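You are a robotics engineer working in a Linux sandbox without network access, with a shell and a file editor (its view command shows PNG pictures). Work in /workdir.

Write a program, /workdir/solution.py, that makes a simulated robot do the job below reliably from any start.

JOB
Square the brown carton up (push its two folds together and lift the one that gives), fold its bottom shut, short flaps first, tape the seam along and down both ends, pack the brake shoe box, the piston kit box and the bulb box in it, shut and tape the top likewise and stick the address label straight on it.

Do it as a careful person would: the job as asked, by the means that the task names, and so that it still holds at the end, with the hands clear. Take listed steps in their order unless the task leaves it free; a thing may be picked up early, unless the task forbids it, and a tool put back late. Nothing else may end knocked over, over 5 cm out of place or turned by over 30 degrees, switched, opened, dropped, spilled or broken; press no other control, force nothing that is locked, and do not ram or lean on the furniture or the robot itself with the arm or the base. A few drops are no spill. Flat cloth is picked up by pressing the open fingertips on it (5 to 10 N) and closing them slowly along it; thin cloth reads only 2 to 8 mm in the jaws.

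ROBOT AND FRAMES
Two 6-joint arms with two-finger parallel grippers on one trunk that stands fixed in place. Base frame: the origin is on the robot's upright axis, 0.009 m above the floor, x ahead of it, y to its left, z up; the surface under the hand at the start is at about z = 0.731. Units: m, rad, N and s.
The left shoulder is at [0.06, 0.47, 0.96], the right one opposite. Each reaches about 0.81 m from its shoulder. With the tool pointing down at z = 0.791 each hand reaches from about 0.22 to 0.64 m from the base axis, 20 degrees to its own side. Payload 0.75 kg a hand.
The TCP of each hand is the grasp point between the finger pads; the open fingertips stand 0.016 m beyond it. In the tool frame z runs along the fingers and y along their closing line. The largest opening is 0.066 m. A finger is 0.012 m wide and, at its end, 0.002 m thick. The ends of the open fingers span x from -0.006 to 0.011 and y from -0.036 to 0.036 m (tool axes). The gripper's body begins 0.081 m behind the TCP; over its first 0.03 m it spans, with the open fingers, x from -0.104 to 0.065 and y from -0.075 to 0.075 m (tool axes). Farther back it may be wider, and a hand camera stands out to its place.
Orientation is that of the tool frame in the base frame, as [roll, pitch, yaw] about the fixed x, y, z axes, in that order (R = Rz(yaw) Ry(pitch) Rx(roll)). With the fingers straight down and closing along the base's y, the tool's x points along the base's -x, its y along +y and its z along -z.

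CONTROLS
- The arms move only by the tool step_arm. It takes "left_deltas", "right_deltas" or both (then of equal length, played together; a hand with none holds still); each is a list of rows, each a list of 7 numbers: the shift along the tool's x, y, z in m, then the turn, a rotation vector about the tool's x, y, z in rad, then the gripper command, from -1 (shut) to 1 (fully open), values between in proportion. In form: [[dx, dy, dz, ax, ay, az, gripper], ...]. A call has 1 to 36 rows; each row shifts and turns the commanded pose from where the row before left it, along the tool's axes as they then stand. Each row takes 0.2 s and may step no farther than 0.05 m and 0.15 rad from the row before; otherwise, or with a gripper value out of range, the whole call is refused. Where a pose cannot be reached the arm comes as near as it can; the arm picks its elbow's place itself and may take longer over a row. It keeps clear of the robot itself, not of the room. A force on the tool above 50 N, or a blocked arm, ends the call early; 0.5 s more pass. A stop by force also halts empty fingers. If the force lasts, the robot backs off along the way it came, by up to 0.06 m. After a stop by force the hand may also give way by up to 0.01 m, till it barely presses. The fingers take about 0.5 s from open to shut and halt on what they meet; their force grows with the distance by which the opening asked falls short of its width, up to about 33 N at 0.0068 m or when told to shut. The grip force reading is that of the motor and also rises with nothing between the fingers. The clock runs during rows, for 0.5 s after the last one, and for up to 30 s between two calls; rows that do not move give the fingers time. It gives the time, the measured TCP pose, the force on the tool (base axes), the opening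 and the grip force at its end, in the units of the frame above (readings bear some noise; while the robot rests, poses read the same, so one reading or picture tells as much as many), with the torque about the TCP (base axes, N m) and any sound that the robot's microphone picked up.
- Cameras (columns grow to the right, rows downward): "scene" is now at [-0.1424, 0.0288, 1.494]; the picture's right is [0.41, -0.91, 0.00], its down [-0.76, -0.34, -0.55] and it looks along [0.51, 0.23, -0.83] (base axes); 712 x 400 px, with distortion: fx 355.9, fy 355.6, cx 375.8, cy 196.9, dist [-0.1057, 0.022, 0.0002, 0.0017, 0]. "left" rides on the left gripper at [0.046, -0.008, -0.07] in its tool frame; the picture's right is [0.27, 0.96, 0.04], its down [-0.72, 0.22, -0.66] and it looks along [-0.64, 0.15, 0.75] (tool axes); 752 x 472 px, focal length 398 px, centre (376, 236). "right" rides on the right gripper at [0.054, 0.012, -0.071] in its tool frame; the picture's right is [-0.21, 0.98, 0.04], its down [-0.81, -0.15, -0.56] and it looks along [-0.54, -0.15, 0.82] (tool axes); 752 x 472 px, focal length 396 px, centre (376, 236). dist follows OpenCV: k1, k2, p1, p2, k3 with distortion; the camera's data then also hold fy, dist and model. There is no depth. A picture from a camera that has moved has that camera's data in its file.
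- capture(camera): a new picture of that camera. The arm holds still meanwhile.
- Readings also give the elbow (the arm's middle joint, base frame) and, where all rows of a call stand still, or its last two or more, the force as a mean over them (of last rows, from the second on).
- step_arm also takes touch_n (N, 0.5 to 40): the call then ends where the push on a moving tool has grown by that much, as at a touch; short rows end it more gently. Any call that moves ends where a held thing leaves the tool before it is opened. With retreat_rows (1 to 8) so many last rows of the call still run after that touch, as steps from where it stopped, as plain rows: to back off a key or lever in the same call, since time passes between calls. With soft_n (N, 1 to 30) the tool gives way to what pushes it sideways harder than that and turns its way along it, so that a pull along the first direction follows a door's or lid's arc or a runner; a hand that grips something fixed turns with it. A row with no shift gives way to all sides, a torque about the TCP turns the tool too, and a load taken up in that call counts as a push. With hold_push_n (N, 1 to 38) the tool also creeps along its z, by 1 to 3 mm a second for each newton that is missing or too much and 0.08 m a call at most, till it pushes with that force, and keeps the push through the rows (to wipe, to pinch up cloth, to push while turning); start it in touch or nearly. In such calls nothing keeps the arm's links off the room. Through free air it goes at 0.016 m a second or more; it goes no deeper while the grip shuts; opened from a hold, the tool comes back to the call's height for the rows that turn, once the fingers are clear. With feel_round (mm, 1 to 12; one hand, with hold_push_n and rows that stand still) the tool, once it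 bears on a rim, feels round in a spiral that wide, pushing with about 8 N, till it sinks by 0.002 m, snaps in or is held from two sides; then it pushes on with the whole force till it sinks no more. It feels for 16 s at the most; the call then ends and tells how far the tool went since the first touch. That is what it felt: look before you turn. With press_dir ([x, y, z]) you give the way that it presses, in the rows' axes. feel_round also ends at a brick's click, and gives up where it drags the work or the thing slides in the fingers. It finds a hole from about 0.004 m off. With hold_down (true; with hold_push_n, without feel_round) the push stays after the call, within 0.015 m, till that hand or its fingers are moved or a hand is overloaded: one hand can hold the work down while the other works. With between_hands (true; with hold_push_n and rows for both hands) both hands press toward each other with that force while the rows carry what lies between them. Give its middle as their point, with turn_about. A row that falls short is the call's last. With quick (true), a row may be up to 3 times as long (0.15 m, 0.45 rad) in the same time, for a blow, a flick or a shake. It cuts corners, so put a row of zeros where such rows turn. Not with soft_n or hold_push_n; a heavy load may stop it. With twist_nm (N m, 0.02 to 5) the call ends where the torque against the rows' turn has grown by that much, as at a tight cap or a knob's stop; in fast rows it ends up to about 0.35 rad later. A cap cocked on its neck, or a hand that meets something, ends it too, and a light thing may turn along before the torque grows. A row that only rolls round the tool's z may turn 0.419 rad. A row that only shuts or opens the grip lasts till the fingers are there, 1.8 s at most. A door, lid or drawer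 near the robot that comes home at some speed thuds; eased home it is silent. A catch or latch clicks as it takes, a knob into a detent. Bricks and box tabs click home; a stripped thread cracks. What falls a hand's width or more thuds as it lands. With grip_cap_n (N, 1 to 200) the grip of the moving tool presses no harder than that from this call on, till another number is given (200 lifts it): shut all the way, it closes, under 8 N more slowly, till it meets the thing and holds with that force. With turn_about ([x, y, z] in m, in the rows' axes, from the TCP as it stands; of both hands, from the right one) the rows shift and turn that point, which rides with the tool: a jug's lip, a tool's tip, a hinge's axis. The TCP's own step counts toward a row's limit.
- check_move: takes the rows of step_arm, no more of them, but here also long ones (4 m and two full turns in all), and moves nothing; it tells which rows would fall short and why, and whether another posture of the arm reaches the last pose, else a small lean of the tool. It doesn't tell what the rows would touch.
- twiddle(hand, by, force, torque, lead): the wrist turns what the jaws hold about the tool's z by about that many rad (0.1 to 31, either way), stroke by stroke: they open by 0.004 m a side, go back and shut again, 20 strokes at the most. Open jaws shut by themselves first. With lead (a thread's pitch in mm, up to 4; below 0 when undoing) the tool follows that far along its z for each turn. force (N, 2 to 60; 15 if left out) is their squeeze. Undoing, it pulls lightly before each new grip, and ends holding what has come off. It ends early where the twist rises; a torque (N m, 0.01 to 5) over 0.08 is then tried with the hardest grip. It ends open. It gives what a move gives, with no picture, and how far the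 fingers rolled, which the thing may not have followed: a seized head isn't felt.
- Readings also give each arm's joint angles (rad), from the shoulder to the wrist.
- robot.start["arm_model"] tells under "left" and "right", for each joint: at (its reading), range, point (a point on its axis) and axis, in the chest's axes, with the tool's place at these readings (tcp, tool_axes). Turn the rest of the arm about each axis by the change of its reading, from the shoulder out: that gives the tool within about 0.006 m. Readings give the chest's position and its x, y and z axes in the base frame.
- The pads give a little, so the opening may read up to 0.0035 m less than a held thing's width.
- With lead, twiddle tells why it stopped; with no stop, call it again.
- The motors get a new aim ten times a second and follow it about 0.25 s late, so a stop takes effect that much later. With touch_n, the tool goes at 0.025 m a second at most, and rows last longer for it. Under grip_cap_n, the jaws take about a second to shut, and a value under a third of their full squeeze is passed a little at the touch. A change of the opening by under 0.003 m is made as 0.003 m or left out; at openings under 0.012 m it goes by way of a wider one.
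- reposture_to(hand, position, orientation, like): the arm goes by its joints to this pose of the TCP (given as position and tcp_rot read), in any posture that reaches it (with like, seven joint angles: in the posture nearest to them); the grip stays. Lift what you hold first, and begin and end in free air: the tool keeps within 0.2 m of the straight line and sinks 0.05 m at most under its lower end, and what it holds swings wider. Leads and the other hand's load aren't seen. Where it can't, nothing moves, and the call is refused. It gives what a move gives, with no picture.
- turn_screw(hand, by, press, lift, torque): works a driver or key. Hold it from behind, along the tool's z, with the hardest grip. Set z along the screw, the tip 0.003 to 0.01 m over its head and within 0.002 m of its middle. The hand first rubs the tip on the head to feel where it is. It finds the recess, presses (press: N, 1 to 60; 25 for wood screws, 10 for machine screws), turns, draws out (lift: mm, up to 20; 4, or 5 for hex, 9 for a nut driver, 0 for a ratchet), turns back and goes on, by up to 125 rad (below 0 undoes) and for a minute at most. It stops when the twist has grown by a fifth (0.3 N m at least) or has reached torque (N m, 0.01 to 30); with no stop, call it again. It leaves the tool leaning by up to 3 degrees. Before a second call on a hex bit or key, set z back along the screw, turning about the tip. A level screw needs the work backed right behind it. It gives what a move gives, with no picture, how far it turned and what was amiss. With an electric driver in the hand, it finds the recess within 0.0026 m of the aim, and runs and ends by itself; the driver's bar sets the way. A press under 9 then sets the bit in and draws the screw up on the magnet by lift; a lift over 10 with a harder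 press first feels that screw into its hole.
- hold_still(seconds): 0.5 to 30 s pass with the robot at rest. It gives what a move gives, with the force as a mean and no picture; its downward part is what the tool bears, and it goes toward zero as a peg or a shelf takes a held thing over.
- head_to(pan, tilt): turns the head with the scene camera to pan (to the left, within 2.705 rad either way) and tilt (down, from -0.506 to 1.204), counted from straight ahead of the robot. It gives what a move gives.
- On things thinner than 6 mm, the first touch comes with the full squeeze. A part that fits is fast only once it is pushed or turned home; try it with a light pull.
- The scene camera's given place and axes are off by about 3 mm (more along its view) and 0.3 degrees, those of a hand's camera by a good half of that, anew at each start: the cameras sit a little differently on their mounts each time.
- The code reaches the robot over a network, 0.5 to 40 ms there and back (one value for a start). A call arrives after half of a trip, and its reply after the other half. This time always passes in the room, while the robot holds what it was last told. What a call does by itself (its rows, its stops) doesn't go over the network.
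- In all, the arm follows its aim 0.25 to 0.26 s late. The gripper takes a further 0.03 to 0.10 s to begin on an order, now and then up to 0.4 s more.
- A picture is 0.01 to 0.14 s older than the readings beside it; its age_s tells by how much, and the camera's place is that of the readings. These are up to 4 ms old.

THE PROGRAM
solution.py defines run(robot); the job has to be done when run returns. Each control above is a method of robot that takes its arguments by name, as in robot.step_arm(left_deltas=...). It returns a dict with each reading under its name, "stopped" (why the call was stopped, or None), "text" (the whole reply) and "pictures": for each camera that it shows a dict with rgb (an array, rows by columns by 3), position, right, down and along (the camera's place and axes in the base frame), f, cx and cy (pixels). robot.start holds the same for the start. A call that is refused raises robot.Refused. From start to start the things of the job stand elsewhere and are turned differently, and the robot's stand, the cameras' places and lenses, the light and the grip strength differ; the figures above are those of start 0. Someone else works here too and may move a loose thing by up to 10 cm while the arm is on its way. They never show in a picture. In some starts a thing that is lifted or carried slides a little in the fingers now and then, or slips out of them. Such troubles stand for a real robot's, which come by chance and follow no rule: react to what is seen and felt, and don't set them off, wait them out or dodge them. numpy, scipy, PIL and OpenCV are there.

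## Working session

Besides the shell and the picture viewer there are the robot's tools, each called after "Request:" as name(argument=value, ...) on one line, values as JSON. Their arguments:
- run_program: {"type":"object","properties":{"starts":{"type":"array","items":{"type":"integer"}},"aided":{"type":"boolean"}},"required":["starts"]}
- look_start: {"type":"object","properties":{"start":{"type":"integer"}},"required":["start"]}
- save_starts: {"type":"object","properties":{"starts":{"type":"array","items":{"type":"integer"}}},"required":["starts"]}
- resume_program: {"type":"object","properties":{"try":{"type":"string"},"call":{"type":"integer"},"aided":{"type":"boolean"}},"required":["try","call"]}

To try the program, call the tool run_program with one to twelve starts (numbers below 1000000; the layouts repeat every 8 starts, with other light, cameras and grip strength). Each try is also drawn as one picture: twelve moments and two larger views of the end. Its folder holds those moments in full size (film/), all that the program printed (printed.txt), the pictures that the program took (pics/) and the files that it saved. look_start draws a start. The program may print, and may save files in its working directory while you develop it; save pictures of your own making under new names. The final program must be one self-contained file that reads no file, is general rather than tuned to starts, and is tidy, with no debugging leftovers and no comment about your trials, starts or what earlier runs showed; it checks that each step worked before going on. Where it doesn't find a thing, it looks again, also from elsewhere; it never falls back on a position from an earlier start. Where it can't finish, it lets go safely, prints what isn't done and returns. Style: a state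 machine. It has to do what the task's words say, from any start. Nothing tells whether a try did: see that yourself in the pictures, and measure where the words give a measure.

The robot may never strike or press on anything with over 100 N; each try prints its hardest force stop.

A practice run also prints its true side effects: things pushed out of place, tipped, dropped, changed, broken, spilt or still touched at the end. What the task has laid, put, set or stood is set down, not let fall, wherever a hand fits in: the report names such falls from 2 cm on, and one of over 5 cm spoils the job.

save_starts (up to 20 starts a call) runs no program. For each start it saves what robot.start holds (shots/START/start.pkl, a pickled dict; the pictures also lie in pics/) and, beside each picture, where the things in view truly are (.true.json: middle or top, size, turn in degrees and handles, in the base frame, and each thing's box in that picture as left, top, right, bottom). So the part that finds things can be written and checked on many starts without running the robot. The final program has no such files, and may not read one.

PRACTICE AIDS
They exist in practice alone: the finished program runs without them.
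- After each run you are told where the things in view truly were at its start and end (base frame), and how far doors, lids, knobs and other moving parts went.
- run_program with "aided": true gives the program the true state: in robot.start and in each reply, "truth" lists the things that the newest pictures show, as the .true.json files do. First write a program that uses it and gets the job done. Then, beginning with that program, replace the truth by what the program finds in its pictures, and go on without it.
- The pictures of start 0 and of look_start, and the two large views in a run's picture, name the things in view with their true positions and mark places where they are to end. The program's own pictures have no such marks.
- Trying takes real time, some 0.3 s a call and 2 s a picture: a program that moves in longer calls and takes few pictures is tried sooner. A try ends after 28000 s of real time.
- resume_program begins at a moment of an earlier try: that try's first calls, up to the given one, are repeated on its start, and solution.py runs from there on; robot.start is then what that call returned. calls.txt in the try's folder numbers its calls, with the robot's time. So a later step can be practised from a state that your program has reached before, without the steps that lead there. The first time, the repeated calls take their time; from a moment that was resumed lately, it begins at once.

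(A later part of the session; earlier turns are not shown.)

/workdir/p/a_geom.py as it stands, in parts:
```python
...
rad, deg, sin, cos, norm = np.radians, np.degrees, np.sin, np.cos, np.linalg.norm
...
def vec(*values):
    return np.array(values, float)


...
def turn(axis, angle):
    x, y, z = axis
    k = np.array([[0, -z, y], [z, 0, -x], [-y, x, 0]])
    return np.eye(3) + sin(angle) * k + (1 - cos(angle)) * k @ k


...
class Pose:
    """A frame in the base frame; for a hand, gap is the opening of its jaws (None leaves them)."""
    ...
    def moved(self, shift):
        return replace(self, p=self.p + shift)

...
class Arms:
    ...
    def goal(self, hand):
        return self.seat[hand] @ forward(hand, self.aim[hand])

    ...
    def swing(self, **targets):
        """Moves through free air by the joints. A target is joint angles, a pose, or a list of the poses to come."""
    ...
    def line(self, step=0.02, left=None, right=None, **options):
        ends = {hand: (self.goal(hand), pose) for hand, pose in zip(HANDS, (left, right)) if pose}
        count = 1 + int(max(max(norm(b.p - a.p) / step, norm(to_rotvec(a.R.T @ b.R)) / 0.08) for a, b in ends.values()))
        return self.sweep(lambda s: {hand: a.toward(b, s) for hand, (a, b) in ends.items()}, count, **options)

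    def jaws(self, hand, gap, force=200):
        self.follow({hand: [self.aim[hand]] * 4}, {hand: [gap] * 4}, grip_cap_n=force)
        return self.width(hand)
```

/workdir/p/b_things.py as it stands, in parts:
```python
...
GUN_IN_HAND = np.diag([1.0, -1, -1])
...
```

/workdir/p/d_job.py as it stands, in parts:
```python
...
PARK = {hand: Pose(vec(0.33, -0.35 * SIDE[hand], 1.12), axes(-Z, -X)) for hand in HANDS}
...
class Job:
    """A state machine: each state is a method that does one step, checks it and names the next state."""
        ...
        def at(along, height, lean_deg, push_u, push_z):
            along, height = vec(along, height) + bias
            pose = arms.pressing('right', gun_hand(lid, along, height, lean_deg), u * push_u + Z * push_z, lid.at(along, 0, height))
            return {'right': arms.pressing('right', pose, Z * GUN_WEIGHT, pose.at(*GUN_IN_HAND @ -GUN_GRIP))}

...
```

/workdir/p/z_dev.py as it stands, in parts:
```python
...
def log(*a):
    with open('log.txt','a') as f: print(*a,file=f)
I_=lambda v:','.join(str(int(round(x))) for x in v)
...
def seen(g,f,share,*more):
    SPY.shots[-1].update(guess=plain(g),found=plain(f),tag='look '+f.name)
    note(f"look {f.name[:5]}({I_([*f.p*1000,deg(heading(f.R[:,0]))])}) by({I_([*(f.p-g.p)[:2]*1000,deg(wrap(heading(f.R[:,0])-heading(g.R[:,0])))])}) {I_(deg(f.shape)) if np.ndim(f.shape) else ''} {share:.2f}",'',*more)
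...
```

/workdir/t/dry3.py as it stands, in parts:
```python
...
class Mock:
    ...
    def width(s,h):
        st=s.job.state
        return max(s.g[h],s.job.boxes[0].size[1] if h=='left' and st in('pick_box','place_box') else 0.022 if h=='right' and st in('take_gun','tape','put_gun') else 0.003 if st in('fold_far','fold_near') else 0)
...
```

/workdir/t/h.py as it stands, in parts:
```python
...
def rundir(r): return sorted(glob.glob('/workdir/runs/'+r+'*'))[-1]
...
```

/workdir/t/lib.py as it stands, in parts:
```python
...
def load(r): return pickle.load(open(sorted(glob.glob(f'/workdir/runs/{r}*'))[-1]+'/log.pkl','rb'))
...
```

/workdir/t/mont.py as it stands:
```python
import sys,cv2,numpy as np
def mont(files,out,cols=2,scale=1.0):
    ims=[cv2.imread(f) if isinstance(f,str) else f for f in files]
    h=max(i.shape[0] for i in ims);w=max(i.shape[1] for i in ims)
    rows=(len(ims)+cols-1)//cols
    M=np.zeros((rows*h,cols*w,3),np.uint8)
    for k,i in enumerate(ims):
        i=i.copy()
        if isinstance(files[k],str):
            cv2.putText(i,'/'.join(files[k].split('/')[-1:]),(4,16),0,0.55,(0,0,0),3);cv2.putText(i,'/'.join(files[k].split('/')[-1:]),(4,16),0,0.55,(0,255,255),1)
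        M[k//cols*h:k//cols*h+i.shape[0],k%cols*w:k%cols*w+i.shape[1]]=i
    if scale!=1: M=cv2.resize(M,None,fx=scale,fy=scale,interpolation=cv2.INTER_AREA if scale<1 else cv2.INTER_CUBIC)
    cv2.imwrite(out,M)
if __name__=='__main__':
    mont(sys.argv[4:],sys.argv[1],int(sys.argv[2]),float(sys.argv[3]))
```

```bash
cd /workdir && ./LD | cut -c1-170 | sed 's/ e [-0-9,]*//'
```

```text
== 0 fold_far call 114 t=224
  [0] look carto(377,-94,872,-62) by(-1,-1,1) 87,-1,71,2,68,1 0.91 | sq87 bl75 br74 bro(307,-126,872)-62/90 red(387,-441,774)-45/0
  [1] held l(-1,0,1) w3 r(0,-2,-4) w66 | bl101 br99 bro(310,-127,872)-61/90
  [2] 44 l(-4,-3,-5) w4 | bb35 tf2 bro(308,-128,872)-60/90
== 1 fold_near call 128 t=253
  [3] look carto(378,-96,872,-61) by(1,-2,2) 87,-1,85,69,88,3 0.91 l(-1,0,-6) w3 r(-1,1,0) w66 | bb71 bl88 br89
  [4] near r(1,-6,-12) w0 | bb74 bf90 bl90 tf4 bro(333,-129,872)-53/90
== 2 hold_flaps call 141 t=277
  [5] look carto(395,-84,872,-53) by(17,12,7) 85,90,88,39,90,4 0.69 l(0,1,1) w30 | bb42
  [6] pinned l(-4,0,-13) w0 | bb88
  [7] open l(-7,-3,-11) w52 | bb90
  [8] pressed l(-11,0,-27) w52 | 
== 3 take_gun call 158 t=306
  [9] look tape (387,-445,775,-46) by(0,0,0)  0.96 r(0,1,-2) w0 | tf7 bro(331,-131,871)-53/90
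  [10] look tape (384,-443,775,-46) by(-2,2,0)  0.73 r(-1,0,1) w66 | 
  [11] grip r(2,-1,1) w22 | 
== 4 tape call 168 t=324
  [12] look carto(394,-88,872,-53) by(0,-4,0) 88,90,86,90,90,6 0.81 r(2,0,2) w22 | red(384,-442,988)-47/36
  [13] 142,-48,-30,0,0 r(1,-1,8) w22 | red(574,-269,972)70/123 roller 142,0,-51
  [14] 126,-48,-30,-5,0 r(-1,0,12) w22 | red(560,-248,965)74/121 roller 113,-2,-50
  [15] 126,-48,-30,-7,0 r(1,-1,13) w22 | red(548,-232,966)75/121 roller 93,-4,-50
  [16] 126,-48,-30,-8,0 r(0,0,12) w22 | red(547,-230,966)75/120 roller 90,-3,-48
  [17] 126,-48,-30,-9,0 r(0,-1,12) w22 | red(545,-228,965)76/120 roller 86,-3,-47
  [18] 126,-48,-30,-10,0 r(0,0,13) w22 | red(543,-226,965)77/120 roller 84,-5,-47
  [19] 126,-48,-30,-11,0 r(0,0,13) w22 | roller 81,-6,-46
  [20] 126,-27,-30,-11,0 r(-1,-1,11) w22 | red(544,-224,988)77/120 roller 82,-2,-23
  [21] 126,-5,-30,-11,0 r(-1,0,11) w22 | red(545,-225,1011)76/120 roller 83,-2,0
  [22] 124,5,-30,-5,0 r(0,0,11) w22 | red(548,-234,1021)74/121 roller 95,-2,4
  [23] 110,16,-29,-2,0 r(0,0,11) w22 | red(542,-227,1026)71/122 roller 89,-2,5
  [24] 103,12,-28,0,-8 r(0,0,8) w22 | red(537,-226,1012)68/122 roller 95,-9,-18
  [25] 70,12,-15,0,-10 r(0,0,10) w22 | bro(329,-132,871)-53/90 red(502,-179,1022)53/125 roller 63,-10,-28
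  [26] hold l(5,11,-25) w0 | bf53 bl92 bro(325,-47,884)-74/94
  [27] 0,12,8,0,-10 r(-2,2,2) w22 | tl2 bro(316,-37,874)-81/93 red(429,-79,1055)27/129 roller -11,-5,-16
  [28] -60,12,25,0,-10 r(-33,26,-8) w24 | red(395,-32,1069)-8/120 roller -34,2,-7
  STOP 207 stopped in row 9 (right hand): the arm was blocked; the commanded pose is now the measured one
  [29] -105,12,40,0,-8 r(-5,4,0) w23 | bro(315,-35,873)-81/92 red(399,-21,1069)-35/106 roller -13,22,5
  STOP 210 stopped in row 5 (right hand): the arm was blocked; the commanded pose is now the measured one
  [30] -130,10,48,0,-5 r(-2,2,1) w23 | bro(314,-31,872)-82/91 red(403,-10,1063)-42/105 roller -10,26,6
  STOP 213 stopped in row 5 (right hand): the arm was blocked; the commanded pose is now the measured one
  [31] -130,-15,56,0,0 r(-3,2,-2) w23 | tf2 bro(315,-27,872)-83/91 red(403,-3,1065)-51/100 roller -1,32,14
  STOP 216 stopped in row 5 (right hand): the arm was blocked; the commanded pose is now the measured one
  [32] -126,-17,56,5,0 r(-2,2,-2) w23 | red(397,3,1070)-59/97 roller 10,37,29
  STOP 219 stopped in row 6 (right hand): the arm was blocked; the commanded pose is now the measured one
  [33] -126,-17,56,8,0 r(0,1,-1) w24 | red(389,6,1074)-50/99 roller 13,33,38
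  STOP 222 stopped in row 6 (right hand): the arm was blocked; the commanded pose is now the measured one
  [34] -126,-35,56,8,0 r(-1,1,-1) w24 | bro(313,-26,872)-83/91 red(384,8,1074)-47/101 roller 8,29,37
  STOP 225 stopped in row 6 (right hand): the arm was blocked; the commanded pose is now the measured one
  [35] -126,-55,56,8,0 r(-1,1,-1) w25 | tf4 red(378,12,1075)-47/100 roller 3,31,35
  [36] -126,-55,35,8,0 r(-31,21,-44) w29 | bl95 tf9 bro(303,-27,871)-83/90 red(370,-5,1070)-34/109 roller -37,25,0
  [37] -152,-50,25,0,0 r(-47,30,-37) w29 | red(374,-8,1068)-32/108 roller -70,30,-9
  [38] -166,60,15,0,0 r(-20,9,12) w27 | bb88 bf50 bl93 tf2 bro(310,-27,872)-82/90 red(353,1,1120)-33/101 roller -119,10,49
  [39] 100,100,0,0,0 r(-2,-2,10) w22 | bro(312,-27,872)-82/90 red(506,-206,1131)38/106 roller 113,0,89
== 5 put_gun call 236 t=398
  [40] down l(-75,-32,24) w0 r(2,-1,0) w22 | bb53 bf46 bl89 bro(310,-28,872)-82/90 red(399,-456,774)-46/0
== 6 tip_over call 245 t=420
  [41] look carto(386,-24,872,-82) by(-8,64,-28) 87,90,86,89,90,3 0.87 r(-1,1,1) w50 | 
  [42] lifted l(-6,-9,7) w42 r(-10,11,4) w43 | bro(320,-34,896)-81/91
  [43] moved l(-5,-9,4) w43 r(-6,11,1) w42 | tb8 bro(388,-79,923)-86/180
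== 7 set_upright call 265 t=464
  [44] look carto(387,-84,824,-86) by(7,-4,0) 88,96,86,89,90,3 0.76 l(1,1,0) w43 r(1,-1,-1) w42 | sq89 bro(386,-78,901)-86/180
  [45] lifted l(-9,-9,5) w43 r(-8,11,5) w42 | bro(396,-84,924)-87/179
  [46] moved l(-8,-10,4) w43 r(-7,10,1) w43 | bb69 bf64 bro(428,-60,849)-90/111
== 8 pick_box call 285 t=505
```

```bash
cd /workdir && python3 t/v.py -i=10,11,12,13 -c 380,20,332,260 -s 1.6 -n 2; cd t; python3 - <<'E'
from h import *
for r in ('079','074','066'):
  sv,tr=pickle.load(open(rundir(r)+'/saves.pkl','rb'))
  print(r,[(n,round(rep['right_gripper_width']*1000,1),rep['right_gripper_force']) for n,st,H,rep in tr if st=='take_gun'][-4:])
E
cd ..; ./LD 066 | grep -o "red([^ ]*" | head -5
```

```text
079 [(164, 50.0, 0.0), (165, 21.8, 32.3), (167, 21.8, 32.9), (168, 21.8, 32.7)]
074 [(396, 49.7, 0.0), (397, 21.7, 32.9), (399, 21.7, 33.4), (400, 21.7, 33.3)]
066 [(106, 49.7, 0.0), (107, 21.7, 33.4), (109, 21.7, 32.8), (110, 21.7, 33.1)]
```

View /workdir/t/a.png

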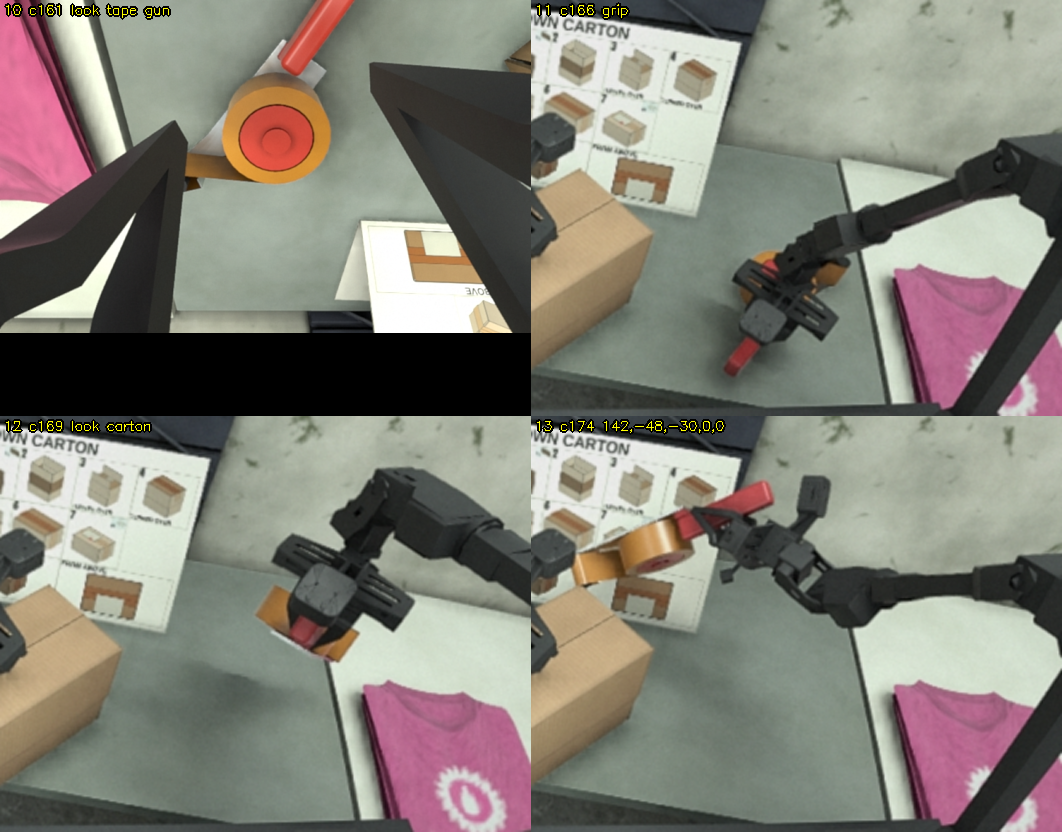

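```bash
cd /workdir; cat > p/y_dev_exp.py <<'E'
def exp(self):
    arms=self.arms
    def true():
        SPY.capture(camera='scene');t=SPY.T['red tape gun'];return Pose(vec(*t['centre'])+vec(-.003,-.002,.001),turn(Z,rad(t['yaw']))),t
    for x,z,tilt in ((-55,-4,0),(-75,-4,0),(-75,-11,0),(-75,3,0),(-75,-4,30),(-75,-10,30),(-75,-8,45)):
        g,t=true()
        grip=Pose(g.at(x/1000,-.017,z/1000),g.R@turn(Y,rad(-tilt))@GUN_IN_HAND,0.05)
        arms.swing(right=grip.moved(Z*.15));arms.line(0.015,right=grip,rest=2);arms.jaws('right',0);grip.gap=0
        arms.line(0.008,right=grip.moved(Z*.04));arms.line(0.015,right=grip.moved(Z*.2),rest=5)
        SPY.capture(camera='right');SPY.capture(camera='scene');t=SPY.T['red tape gun'];log(x,z,tilt,'droop',t['tilt'],'w',arms.width('right'),I_(g.R.T@(vec(*t['centre'])-g.p)*1000))
        arms.line(0.015,right=grip.moved(Z*.02));arms.line(0.005,right=grip,rest=2);arms.jaws('right',0.05);arms.line(right=arms.goal('right').moved(Z*.15));arms.swing(right=PARK['right'])
    return 'done'
Job.exp=exp
E
./mk2 -r 079 -i 3 -state exp
```

```text
resume 079_start12 call 158 take_gun
```

Request:
resume_program(try="079_start12", call=158, aided=true)

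```text
start 12: the program ran to its end; ended at 517 s after 95 calls; force stops 0; side effects: pa carton back bottom is still touched; pa carton front bottom is still touched; picture: runs/080_start12/film.png
truly, at the start (base frame, m): brown carton middle [0.413, -0.099, 0.747], turned -83.0 degrees; brake shoe box middle [0.404, 0.141, 0.767], turned -93.0 degrees; brown carton inside top [0.369, -0.105, 0.824], turned -83.0 degrees; piston kit box middle [0.57, 0.072, 0.769], turned 48.0 degrees; bulb box middle [0.506, 0.171, 0.765], turned 95.0 degrees; address label middle [0.685, 0.166, 0.82], turned -104.0 degrees; brown carton front bottom flap middle [0.325, -0.11, 0.747], turned to 0.0 degrees (shut 90.0, open 0.0); brown carton left bottom flap middle [0.324, -0.075, 0.754], turned to 0.0 degrees (shut 90.0, open 0.0); brown carton back bottom flap middle [0.344, -0.259, 0.756], turned to 0.0 degrees (shut 90.0, open 0.0); brown carton left wall middle [0.408, -0.064, 0.754], turned to 2.0 degrees (shut 90.0, open 0.0); brown carton back wall middle [0.432, -0.248, 0.756], turned to 178.0 degrees (shut 90.0, open 0.0); brown carton left top flap middle [0.493, -0.054, 0.754], turned to 0.0 degrees (shut 90.0, open 0.0); brown carton front top flap middle [0.501, -0.088, 0.747], turned to 0.0 degrees (shut 90.0, open 0.0); brown carton back top flap middle [0.52, -0.237, 0.756], turned to 0.0 degrees (shut 90.0, open 0.0); red tape gun middle [0.387, -0.441, 0.774], turned -45.0 degrees
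truly, at the end (base frame, m): brown carton middle [0.329, -0.132, 0.871], turned -53.0 degrees; brake shoe box middle [0.404, 0.141, 0.767], turned -93.0 degrees; piston kit box middle [0.57, 0.072, 0.769], turned 48.0 degrees; bulb box middle [0.506, 0.171, 0.765], turned 95.0 degrees; address label middle [0.685, 0.166, 0.82], turned -104.0 degrees; brown carton left bottom flap middle [0.347, -0.03, 0.918], turned to 90.0 degrees (shut 90.0, open 0.0); brown carton back bottom flap middle [0.425, -0.067, 0.922], turned to 90.3 degrees (shut 90.0, open 0.0); brown carton front bottom flap middle [0.36, -0.109, 0.922], turned to 90.3 degrees (shut 90.0, open 0.0); brown carton left wall middle [0.325, 0.001, 0.872], turned to 87.4 degrees (shut 90.0, open 0.0); brown carton right bottom flap middle [0.438, -0.145, 0.918], turned to 90.0 degrees (shut 90.0, open 0.0); brown carton left top flap middle [0.325, 0.002, 0.787], turned to -0.0 degrees (shut 90.0, open 0.0); brown carton right wall middle [0.46, -0.177, 0.872], turned to 87.4 degrees (shut 90.0, open 0.0); brown carton front top flap middle [0.333, -0.129, 0.783], turned to 6.8 degrees (shut 90.0, open 0.0); brown carton right top flap middle [0.46, -0.177, 0.787], turned to 0.1 degrees (shut 90.0, open 0.0); red tape gun middle [0.379, -0.45, 0.774], turned -43.0 degrees; carton leaflet middle [0.744, -0.191, 0.878], turned -105.0 degrees
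truly, parts that move: brown carton front bottom flap turns from 90 (shut) to 0 (open) degrees: 0 at the start, 0 to 90.3 on the way, 90.3 at the end; brown carton left bottom flap turns from 90 (shut) to 0 (open) degrees: 0 at the start, 0 to 101.9 on the way, 90 at the end; brown carton back bottom flap turns from 90 (shut) to 0 (open) degrees: 0 at the start, 0 to 90.3 on the way, 90.3 at the end; brown carton left wall turns from 90 (shut) to 0 (open) degrees: 2 at the start, 2 to 87.7 on the way, 87.4 at the end; brown carton back wall turns from 90 (shut) to 0 (open) degrees: 178 at the start, 92.3 to 178 on the way, 92.5 at the end; brown carton left top flap turns from 90 (shut) to 0 (open) degrees: 0 at the start, 0 to 0 on the way, -0 at the end; brown carton front top flap turns from 90 (shut) to 0 (open) degrees: 0 at the start, 0 to 7 on the way, 6.8 at the end; brown carton back top flap turns from 90 (shut) to 0 (open) degrees: 0 at the start, -1.5 to 1.2 on the way, -1.5 at the end
```

```bash
cd /workdir && ./LD | cut -c1-170
```

```text
== 0 exp call 158 t=306
-55 -4 0 droop 37 w 0.0218 1,1,164
-75 -4 0 droop 53 w 0.0218 -14,0,135
-75 -11 0 droop 46 w 0.0192 -7,3,147
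-75 3 0 droop 53 w 0.0215 -18,-2,137
-75 -4 30 droop 25 w 0.0215 -2,1,169
-75 -10 30 droop 22 w 0.0215 -1,2,173
  note 239 ["right hand out of reach, approached as far as the arm can: row 6 (row 6: the arm would meet the robot's body; short by 0.01 m and 0.0 rad)"]
  note 242 ["right hand out of reach, approached as far as the arm can: row 1 (row 1: the arm would meet the robot's body; short by 0.006 m and 0.0 rad)"]
-75 -8 45 droop 0 w 0.0 1,4,-1
  note 247 ["right hand out of reach, approached as far as the arm can: row 9 (row 9: the arm would meet the robot's body; short by 0.004 m and 0.0 rad)"]
  note 249 ["right hand out of reach, approached as far as the arm can: row 1 (row 1: the arm would meet the robot's body; short by 0.005 m and 0.017 rad)"]
== 1 done call 253 t=517
```

```bash
cd /workdir && sed -i 's/for x,z,tilt in (.*/for x,z,tilt in ((-45,-4,0),(-45,-10,0),(-55,-10,0),(-55,-7,0),(-40,-8,10),(-50,-8,10),(-60,-8,10),(-60,-3,10),(-60,-8,20),(-60,-8,-10)):/' p/y_dev_exp.py && ./mk2 -r 079 -i 3 -state exp
```

```text
resume 079_start12 call 158 take_gun
```

Request:
resume_program(try="079_start12", call=158, aided=true)

```text
start 12: the program ran to its end; ended at 600 s after 130 calls; force stops 0; side effects: pa carton back bottom is still touched; pa carton front bottom is still touched; picture: runs/081_start12/film.png
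truly, at the start (base frame, m): brown carton middle [0.413, -0.099, 0.747], turned -83.0 degrees; brake shoe box middle [0.404, 0.141, 0.767], turned -93.0 degrees; brown carton inside top [0.369, -0.105, 0.824], turned -83.0 degrees; piston kit box middle [0.57, 0.072, 0.769], turned 48.0 degrees; bulb box middle [0.506, 0.171, 0.765], turned 95.0 degrees; address label middle [0.685, 0.166, 0.82], turned -104.0 degrees; brown carton front bottom flap middle [0.325, -0.11, 0.747], turned to 0.0 degrees (shut 90.0, open 0.0); brown carton left bottom flap middle [0.324, -0.075, 0.754], turned to 0.0 degrees (shut 90.0, open 0.0); brown carton back bottom flap middle [0.344, -0.259, 0.756], turned to 0.0 degrees (shut 90.0, open 0.0); brown carton left wall middle [0.408, -0.064, 0.754], turned to 2.0 degrees (shut 90.0, open 0.0); brown carton back wall middle [0.432, -0.248, 0.756], turned to 178.0 degrees (shut 90.0, open 0.0); brown carton left top flap middle [0.493, -0.054, 0.754], turned to 0.0 degrees (shut 90.0, open 0.0); brown carton front top flap middle [0.501, -0.088, 0.747], turned to 0.0 degrees (shut 90.0, open 0.0); brown carton back top flap middle [0.52, -0.237, 0.756], turned to 0.0 degrees (shut 90.0, open 0.0); red tape gun middle [0.387, -0.441, 0.774], turned -45.0 degrees
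truly, at the end (base frame, m): brown carton middle [0.33, -0.132, 0.871], turned -53.0 degrees; brake shoe box middle [0.404, 0.141, 0.767], turned -93.0 degrees; brown carton inside top [0.391, -0.085, 0.916], turned -53.0 degrees; piston kit box middle [0.57, 0.072, 0.769], turned 48.0 degrees; bulb box middle [0.506, 0.171, 0.765], turned 95.0 degrees; address label middle [0.685, 0.166, 0.82], turned -104.0 degrees; brown carton left bottom flap middle [0.347, -0.03, 0.918], turned to 90.0 degrees (shut 90.0, open 0.0); brown carton back bottom flap middle [0.425, -0.067, 0.922], turned to 90.3 degrees (shut 90.0, open 0.0); brown carton front bottom flap middle [0.36, -0.109, 0.922], turned to 90.3 degrees (shut 90.0, open 0.0); brown carton left wall middle [0.325, 0.001, 0.872], turned to 87.4 degrees (shut 90.0, open 0.0); brown carton back wall middle [0.456, -0.044, 0.872], turned to 92.6 degrees (shut 90.0, open 0.0); brown carton right bottom flap middle [0.438, -0.145, 0.918], turned to 90.0 degrees (shut 90.0, open 0.0); brown carton left top flap middle [0.325, 0.002, 0.787], turned to -0.0 degrees (shut 90.0, open 0.0); brown carton right wall middle [0.46, -0.177, 0.872], turned to 87.4 degrees (shut 90.0, open 0.0); brown carton front top flap middle [0.333, -0.129, 0.783], turned to 6.5 degrees (shut 90.0, open 0.0); brown carton right top flap middle [0.46, -0.177, 0.787], turned to 0.1 degrees (shut 90.0, open 0.0)
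truly, parts that move: brown carton front bottom flap turns from 90 (shut) to 0 (open) degrees: 0 at the start, 0 to 90.3 on the way, 90.3 at the end; brown carton left bottom flap turns from 90 (shut) to 0 (open) degrees: 0 at the start, 0 to 90 on the way, 90 at the end; brown carton back bottom flap turns from 90 (shut) to 0 (open) degrees: 0 at the start, 0 to 90.3 on the way, 90.3 at the end; brown carton left wall turns from 90 (shut) to 0 (open) degrees: 2 at the start, 2 to 87.5 on the way, 87.4 at the end; brown carton back wall turns from 90 (shut) to 0 (open) degrees: 178 at the start, 92.5 to 178 on the way, 92.6 at the end; brown carton left top flap turns from 90 (shut) to 0 (open) degrees: 0 at the start, 0 to 0 on the way, -0 at the end; brown carton front top flap turns from 90 (shut) to 0 (open) degrees: 0 at the start, 0 to 6.7 on the way, 6.5 at the end; brown carton back top flap turns from 90 (shut) to 0 (open) degrees: 0 at the start, 0 to 0 on the way, 0 at the end
```

```bash
cd /workdir && ./LD | cut -c1-170; python3 t/v.py -cam right -i=0,2,4,8 -s 0.5 -n 4
```

```text
== 0 exp call 158 t=306
-45 -4 0 droop 47 w 0.0218 2,1,163
-45 -10 0 droop 47 w 0.0 1,4,-1
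-55 -10 0 droop 47 w 0.0 1,4,-1
-55 -7 0 droop 47 w 0.0 1,4,-1
-40 -8 10 droop 47 w 0.0 1,4,-1
-50 -8 10 droop 47 w 0.0 1,4,-1
-60 -8 10 droop 47 w 0.0 1,4,-1
-60 -3 10 droop 47 w 0.0 1,4,-1
-60 -8 20 droop 47 w 0.0 1,4,-1
-60 -8 -10 droop 47 w 0.0 1,4,-1
== 1 done call 288 t=600
```

View /workdir/t/a.png

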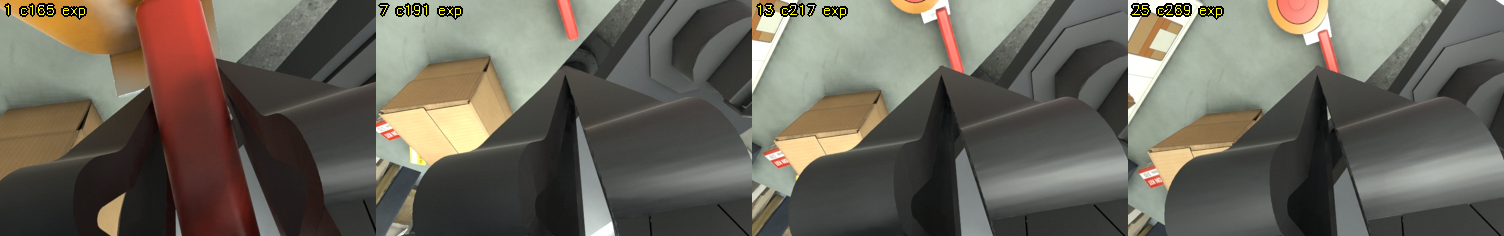

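```bash
cd /workdir && cat > p/y_dev_exp.py <<'E'
def exp(self):
    arms=self.arms
    def true():
        SPY.capture(camera='scene');t=SPY.seen['red tape gun'];return Pose(vec(*t['centre'])+vec(-.003,-.002,.001),turn(Z,rad(t['yaw']))),t
    def tl():
        SPY.capture(camera='right');SPY.capture(camera='scene');return SPY.seen.get('red tape gun',{}).get('tilt')
    for x,z,tilt in ((-55,-4,0),(-47,-4,0),(-47,-10,0),(-47,2,0),(-47,8,0),(-42,-8,10),(-42,-2,10),(-55,-5,10),(-40,-5,20),(-55,-5,20),(-40,-5,30),(-55,-5,30),(-58,-5,-12)):
        g,t=true()
        grip=Pose(g.at(x/1000,-.017,z/1000),g.R@turn(Y,rad(-tilt))@GUN_IN_HAND,0.04)
        arms.swing(right=grip.moved(Z*.12));arms.line(0.015,right=grip,rest=2);arms.jaws('right',0);grip.gap=0;w=arms.width('right')
        arms.line(0.003,right=grip.moved(Z*.02));a=tl()
        arms.line(0.003,right=grip.moved(Z*.045));b=tl()
        arms.line(0.003,right=grip.moved(Z*.045),rest=15);log(x,z,tilt,'droop',a,b,tl(),'w',w,arms.width('right'))
        arms.line(0.004,right=grip,rest=2);arms.jaws('right',0.04);arms.line(right=arms.goal('right').moved(Z*.12));arms.swing(right=PARK['right'].moved(vec(-.05,.05,.05)))
    return 'done'
Job.exp=exp
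E
./mk2 -r 079 -i 3 -state exp
```

```text
resume 079_start12 call 158 take_gun
```

Request:
resume_program(try="079_start12", call=158, aided=true)

```text
start 12: the program ran to its end; ended at 306 s after 1 calls; force stops 0; side effects: pa carton back bottom is still touched; pa carton front bottom is still touched; picture: runs/082_start12/film.png
truly, at the start (base frame, m): brown carton middle [0.413, -0.099, 0.747], turned -83.0 degrees; brake shoe box middle [0.404, 0.141, 0.767], turned -93.0 degrees; brown carton inside top [0.369, -0.105, 0.824], turned -83.0 degrees; piston kit box middle [0.57, 0.072, 0.769], turned 48.0 degrees; bulb box middle [0.506, 0.171, 0.765], turned 95.0 degrees; address label middle [0.685, 0.166, 0.82], turned -104.0 degrees; brown carton front bottom flap middle [0.325, -0.11, 0.747], turned to 0.0 degrees (shut 90.0, open 0.0); brown carton left bottom flap middle [0.324, -0.075, 0.754], turned to 0.0 degrees (shut 90.0, open 0.0); brown carton back bottom flap middle [0.344, -0.259, 0.756], turned to 0.0 degrees (shut 90.0, open 0.0); brown carton left wall middle [0.408, -0.064, 0.754], turned to 2.0 degrees (shut 90.0, open 0.0); brown carton back wall middle [0.432, -0.248, 0.756], turned to 178.0 degrees (shut 90.0, open 0.0); brown carton left top flap middle [0.493, -0.054, 0.754], turned to 0.0 degrees (shut 90.0, open 0.0); brown carton front top flap middle [0.501, -0.088, 0.747], turned to 0.0 degrees (shut 90.0, open 0.0); brown carton back top flap middle [0.52, -0.237, 0.756], turned to 0.0 degrees (shut 90.0, open 0.0); red tape gun middle [0.387, -0.441, 0.774], turned -45.0 degrees
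truly, at the end (base frame, m): brown carton middle [0.331, -0.131, 0.871], turned -53.0 degrees; brake shoe box middle [0.404, 0.141, 0.767], turned -93.0 degrees; brown carton inside top [0.392, -0.085, 0.916], turned -53.0 degrees; piston kit box middle [0.57, 0.072, 0.769], turned 48.0 degrees; bulb box middle [0.506, 0.171, 0.765], turned 95.0 degrees; address label middle [0.685, 0.166, 0.82], turned -104.0 degrees; brown carton left bottom flap middle [0.348, -0.029, 0.918], turned to 90.0 degrees (shut 90.0, open 0.0); brown carton back bottom flap middle [0.426, -0.066, 0.922], turned to 90.3 degrees (shut 90.0, open 0.0); brown carton front bottom flap middle [0.361, -0.108, 0.922], turned to 90.3 degrees (shut 90.0, open 0.0); brown carton left wall middle [0.326, 0.002, 0.872], turned to 87.5 degrees (shut 90.0, open 0.0); brown carton back wall middle [0.457, -0.043, 0.872], turned to 92.5 degrees (shut 90.0, open 0.0); brown carton right bottom flap middle [0.439, -0.145, 0.918], turned to 90.0 degrees (shut 90.0, open 0.0); brown carton left top flap middle [0.326, 0.002, 0.787], turned to -0.0 degrees (shut 90.0, open 0.0); brown carton right wall middle [0.461, -0.176, 0.872], turned to 87.5 degrees (shut 90.0, open 0.0); brown carton front top flap middle [0.334, -0.128, 0.783], turned to 6.7 degrees (shut 90.0, open 0.0); brown carton right top flap middle [0.461, -0.176, 0.787], turned to 0.1 degrees (shut 90.0, open 0.0)
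truly, parts that move: brown carton front bottom flap turns from 90 (shut) to 0 (open) degrees: 0 at the start, 0 to 90.3 on the way, 90.3 at the end; brown carton left bottom flap turns from 90 (shut) to 0 (open) degrees: 0 at the start, 0 to 90 on the way, 90 at the end; brown carton back bottom flap turns from 90 (shut) to 0 (open) degrees: 0 at the start, 0 to 90.3 on the way, 90.3 at the end; brown carton left wall turns from 90 (shut) to 0 (open) degrees: 2 at the start, 2 to 87.5 on the way, 87.5 at the end; brown carton back wall turns from 90 (shut) to 0 (open) degrees: 178 at the start, 92.5 to 178 on the way, 92.5 at the end; brown carton left top flap turns from 90 (shut) to 0 (open) degrees: 0 at the start, 0 to 0 on the way, -0 at the end; brown carton front top flap turns from 90 (shut) to 0 (open) degrees: 0 at the start, 0 to 6.7 on the way, 6.7 at the end; brown carton back top flap turns from 90 (shut) to 0 (open) degrees: 0 at the start, 0 to 0 on the way, 0 at the end
EXCEPTION
```

```bash
cd /workdir && ./LD | cut -c1-170
```

```text
== 0 exp call 158 t=306
Traceback (most recent call last):
  File "solution.py", line 1352, in run
    try: job.run()
         ~~~~~~~^^
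  File "solution.py", line 818, in run
    self.state = getattr(self, self.state)()
                 ~~~~~~~~~~~~~~~~~~~~~~~~~^^
  File "solution.py", line 1291, in exp
    g,t=true()
        ~~~~^^
  File "solution.py", line 1287, in true
    SPY.capture(camera='scene');t=SPY.seen['red tape gun'];return Pose(vec(*t['centre'])+vec(-.003,-.002,.001),turn(Z,rad(t['yaw']))),t
                                  ~~~~~~~~^^^^^^^^^^^^^^^^
KeyError: 'red tape gun'
```

```bash
cd /workdir && ls && wc -l p/*.py
```

```text
L
LD
LL
__pycache__
ed.py
exp
mk
mk2
old
p
pics
runs
shots
solution.py
src
start0
t
  302 p/a_geom.py
  176 p/b_things.py
  251 p/c_eyes.py
  554 p/d_job.py
   16 p/y_dev_exp.py
   56 p/z_dev.py
 1355 total
```

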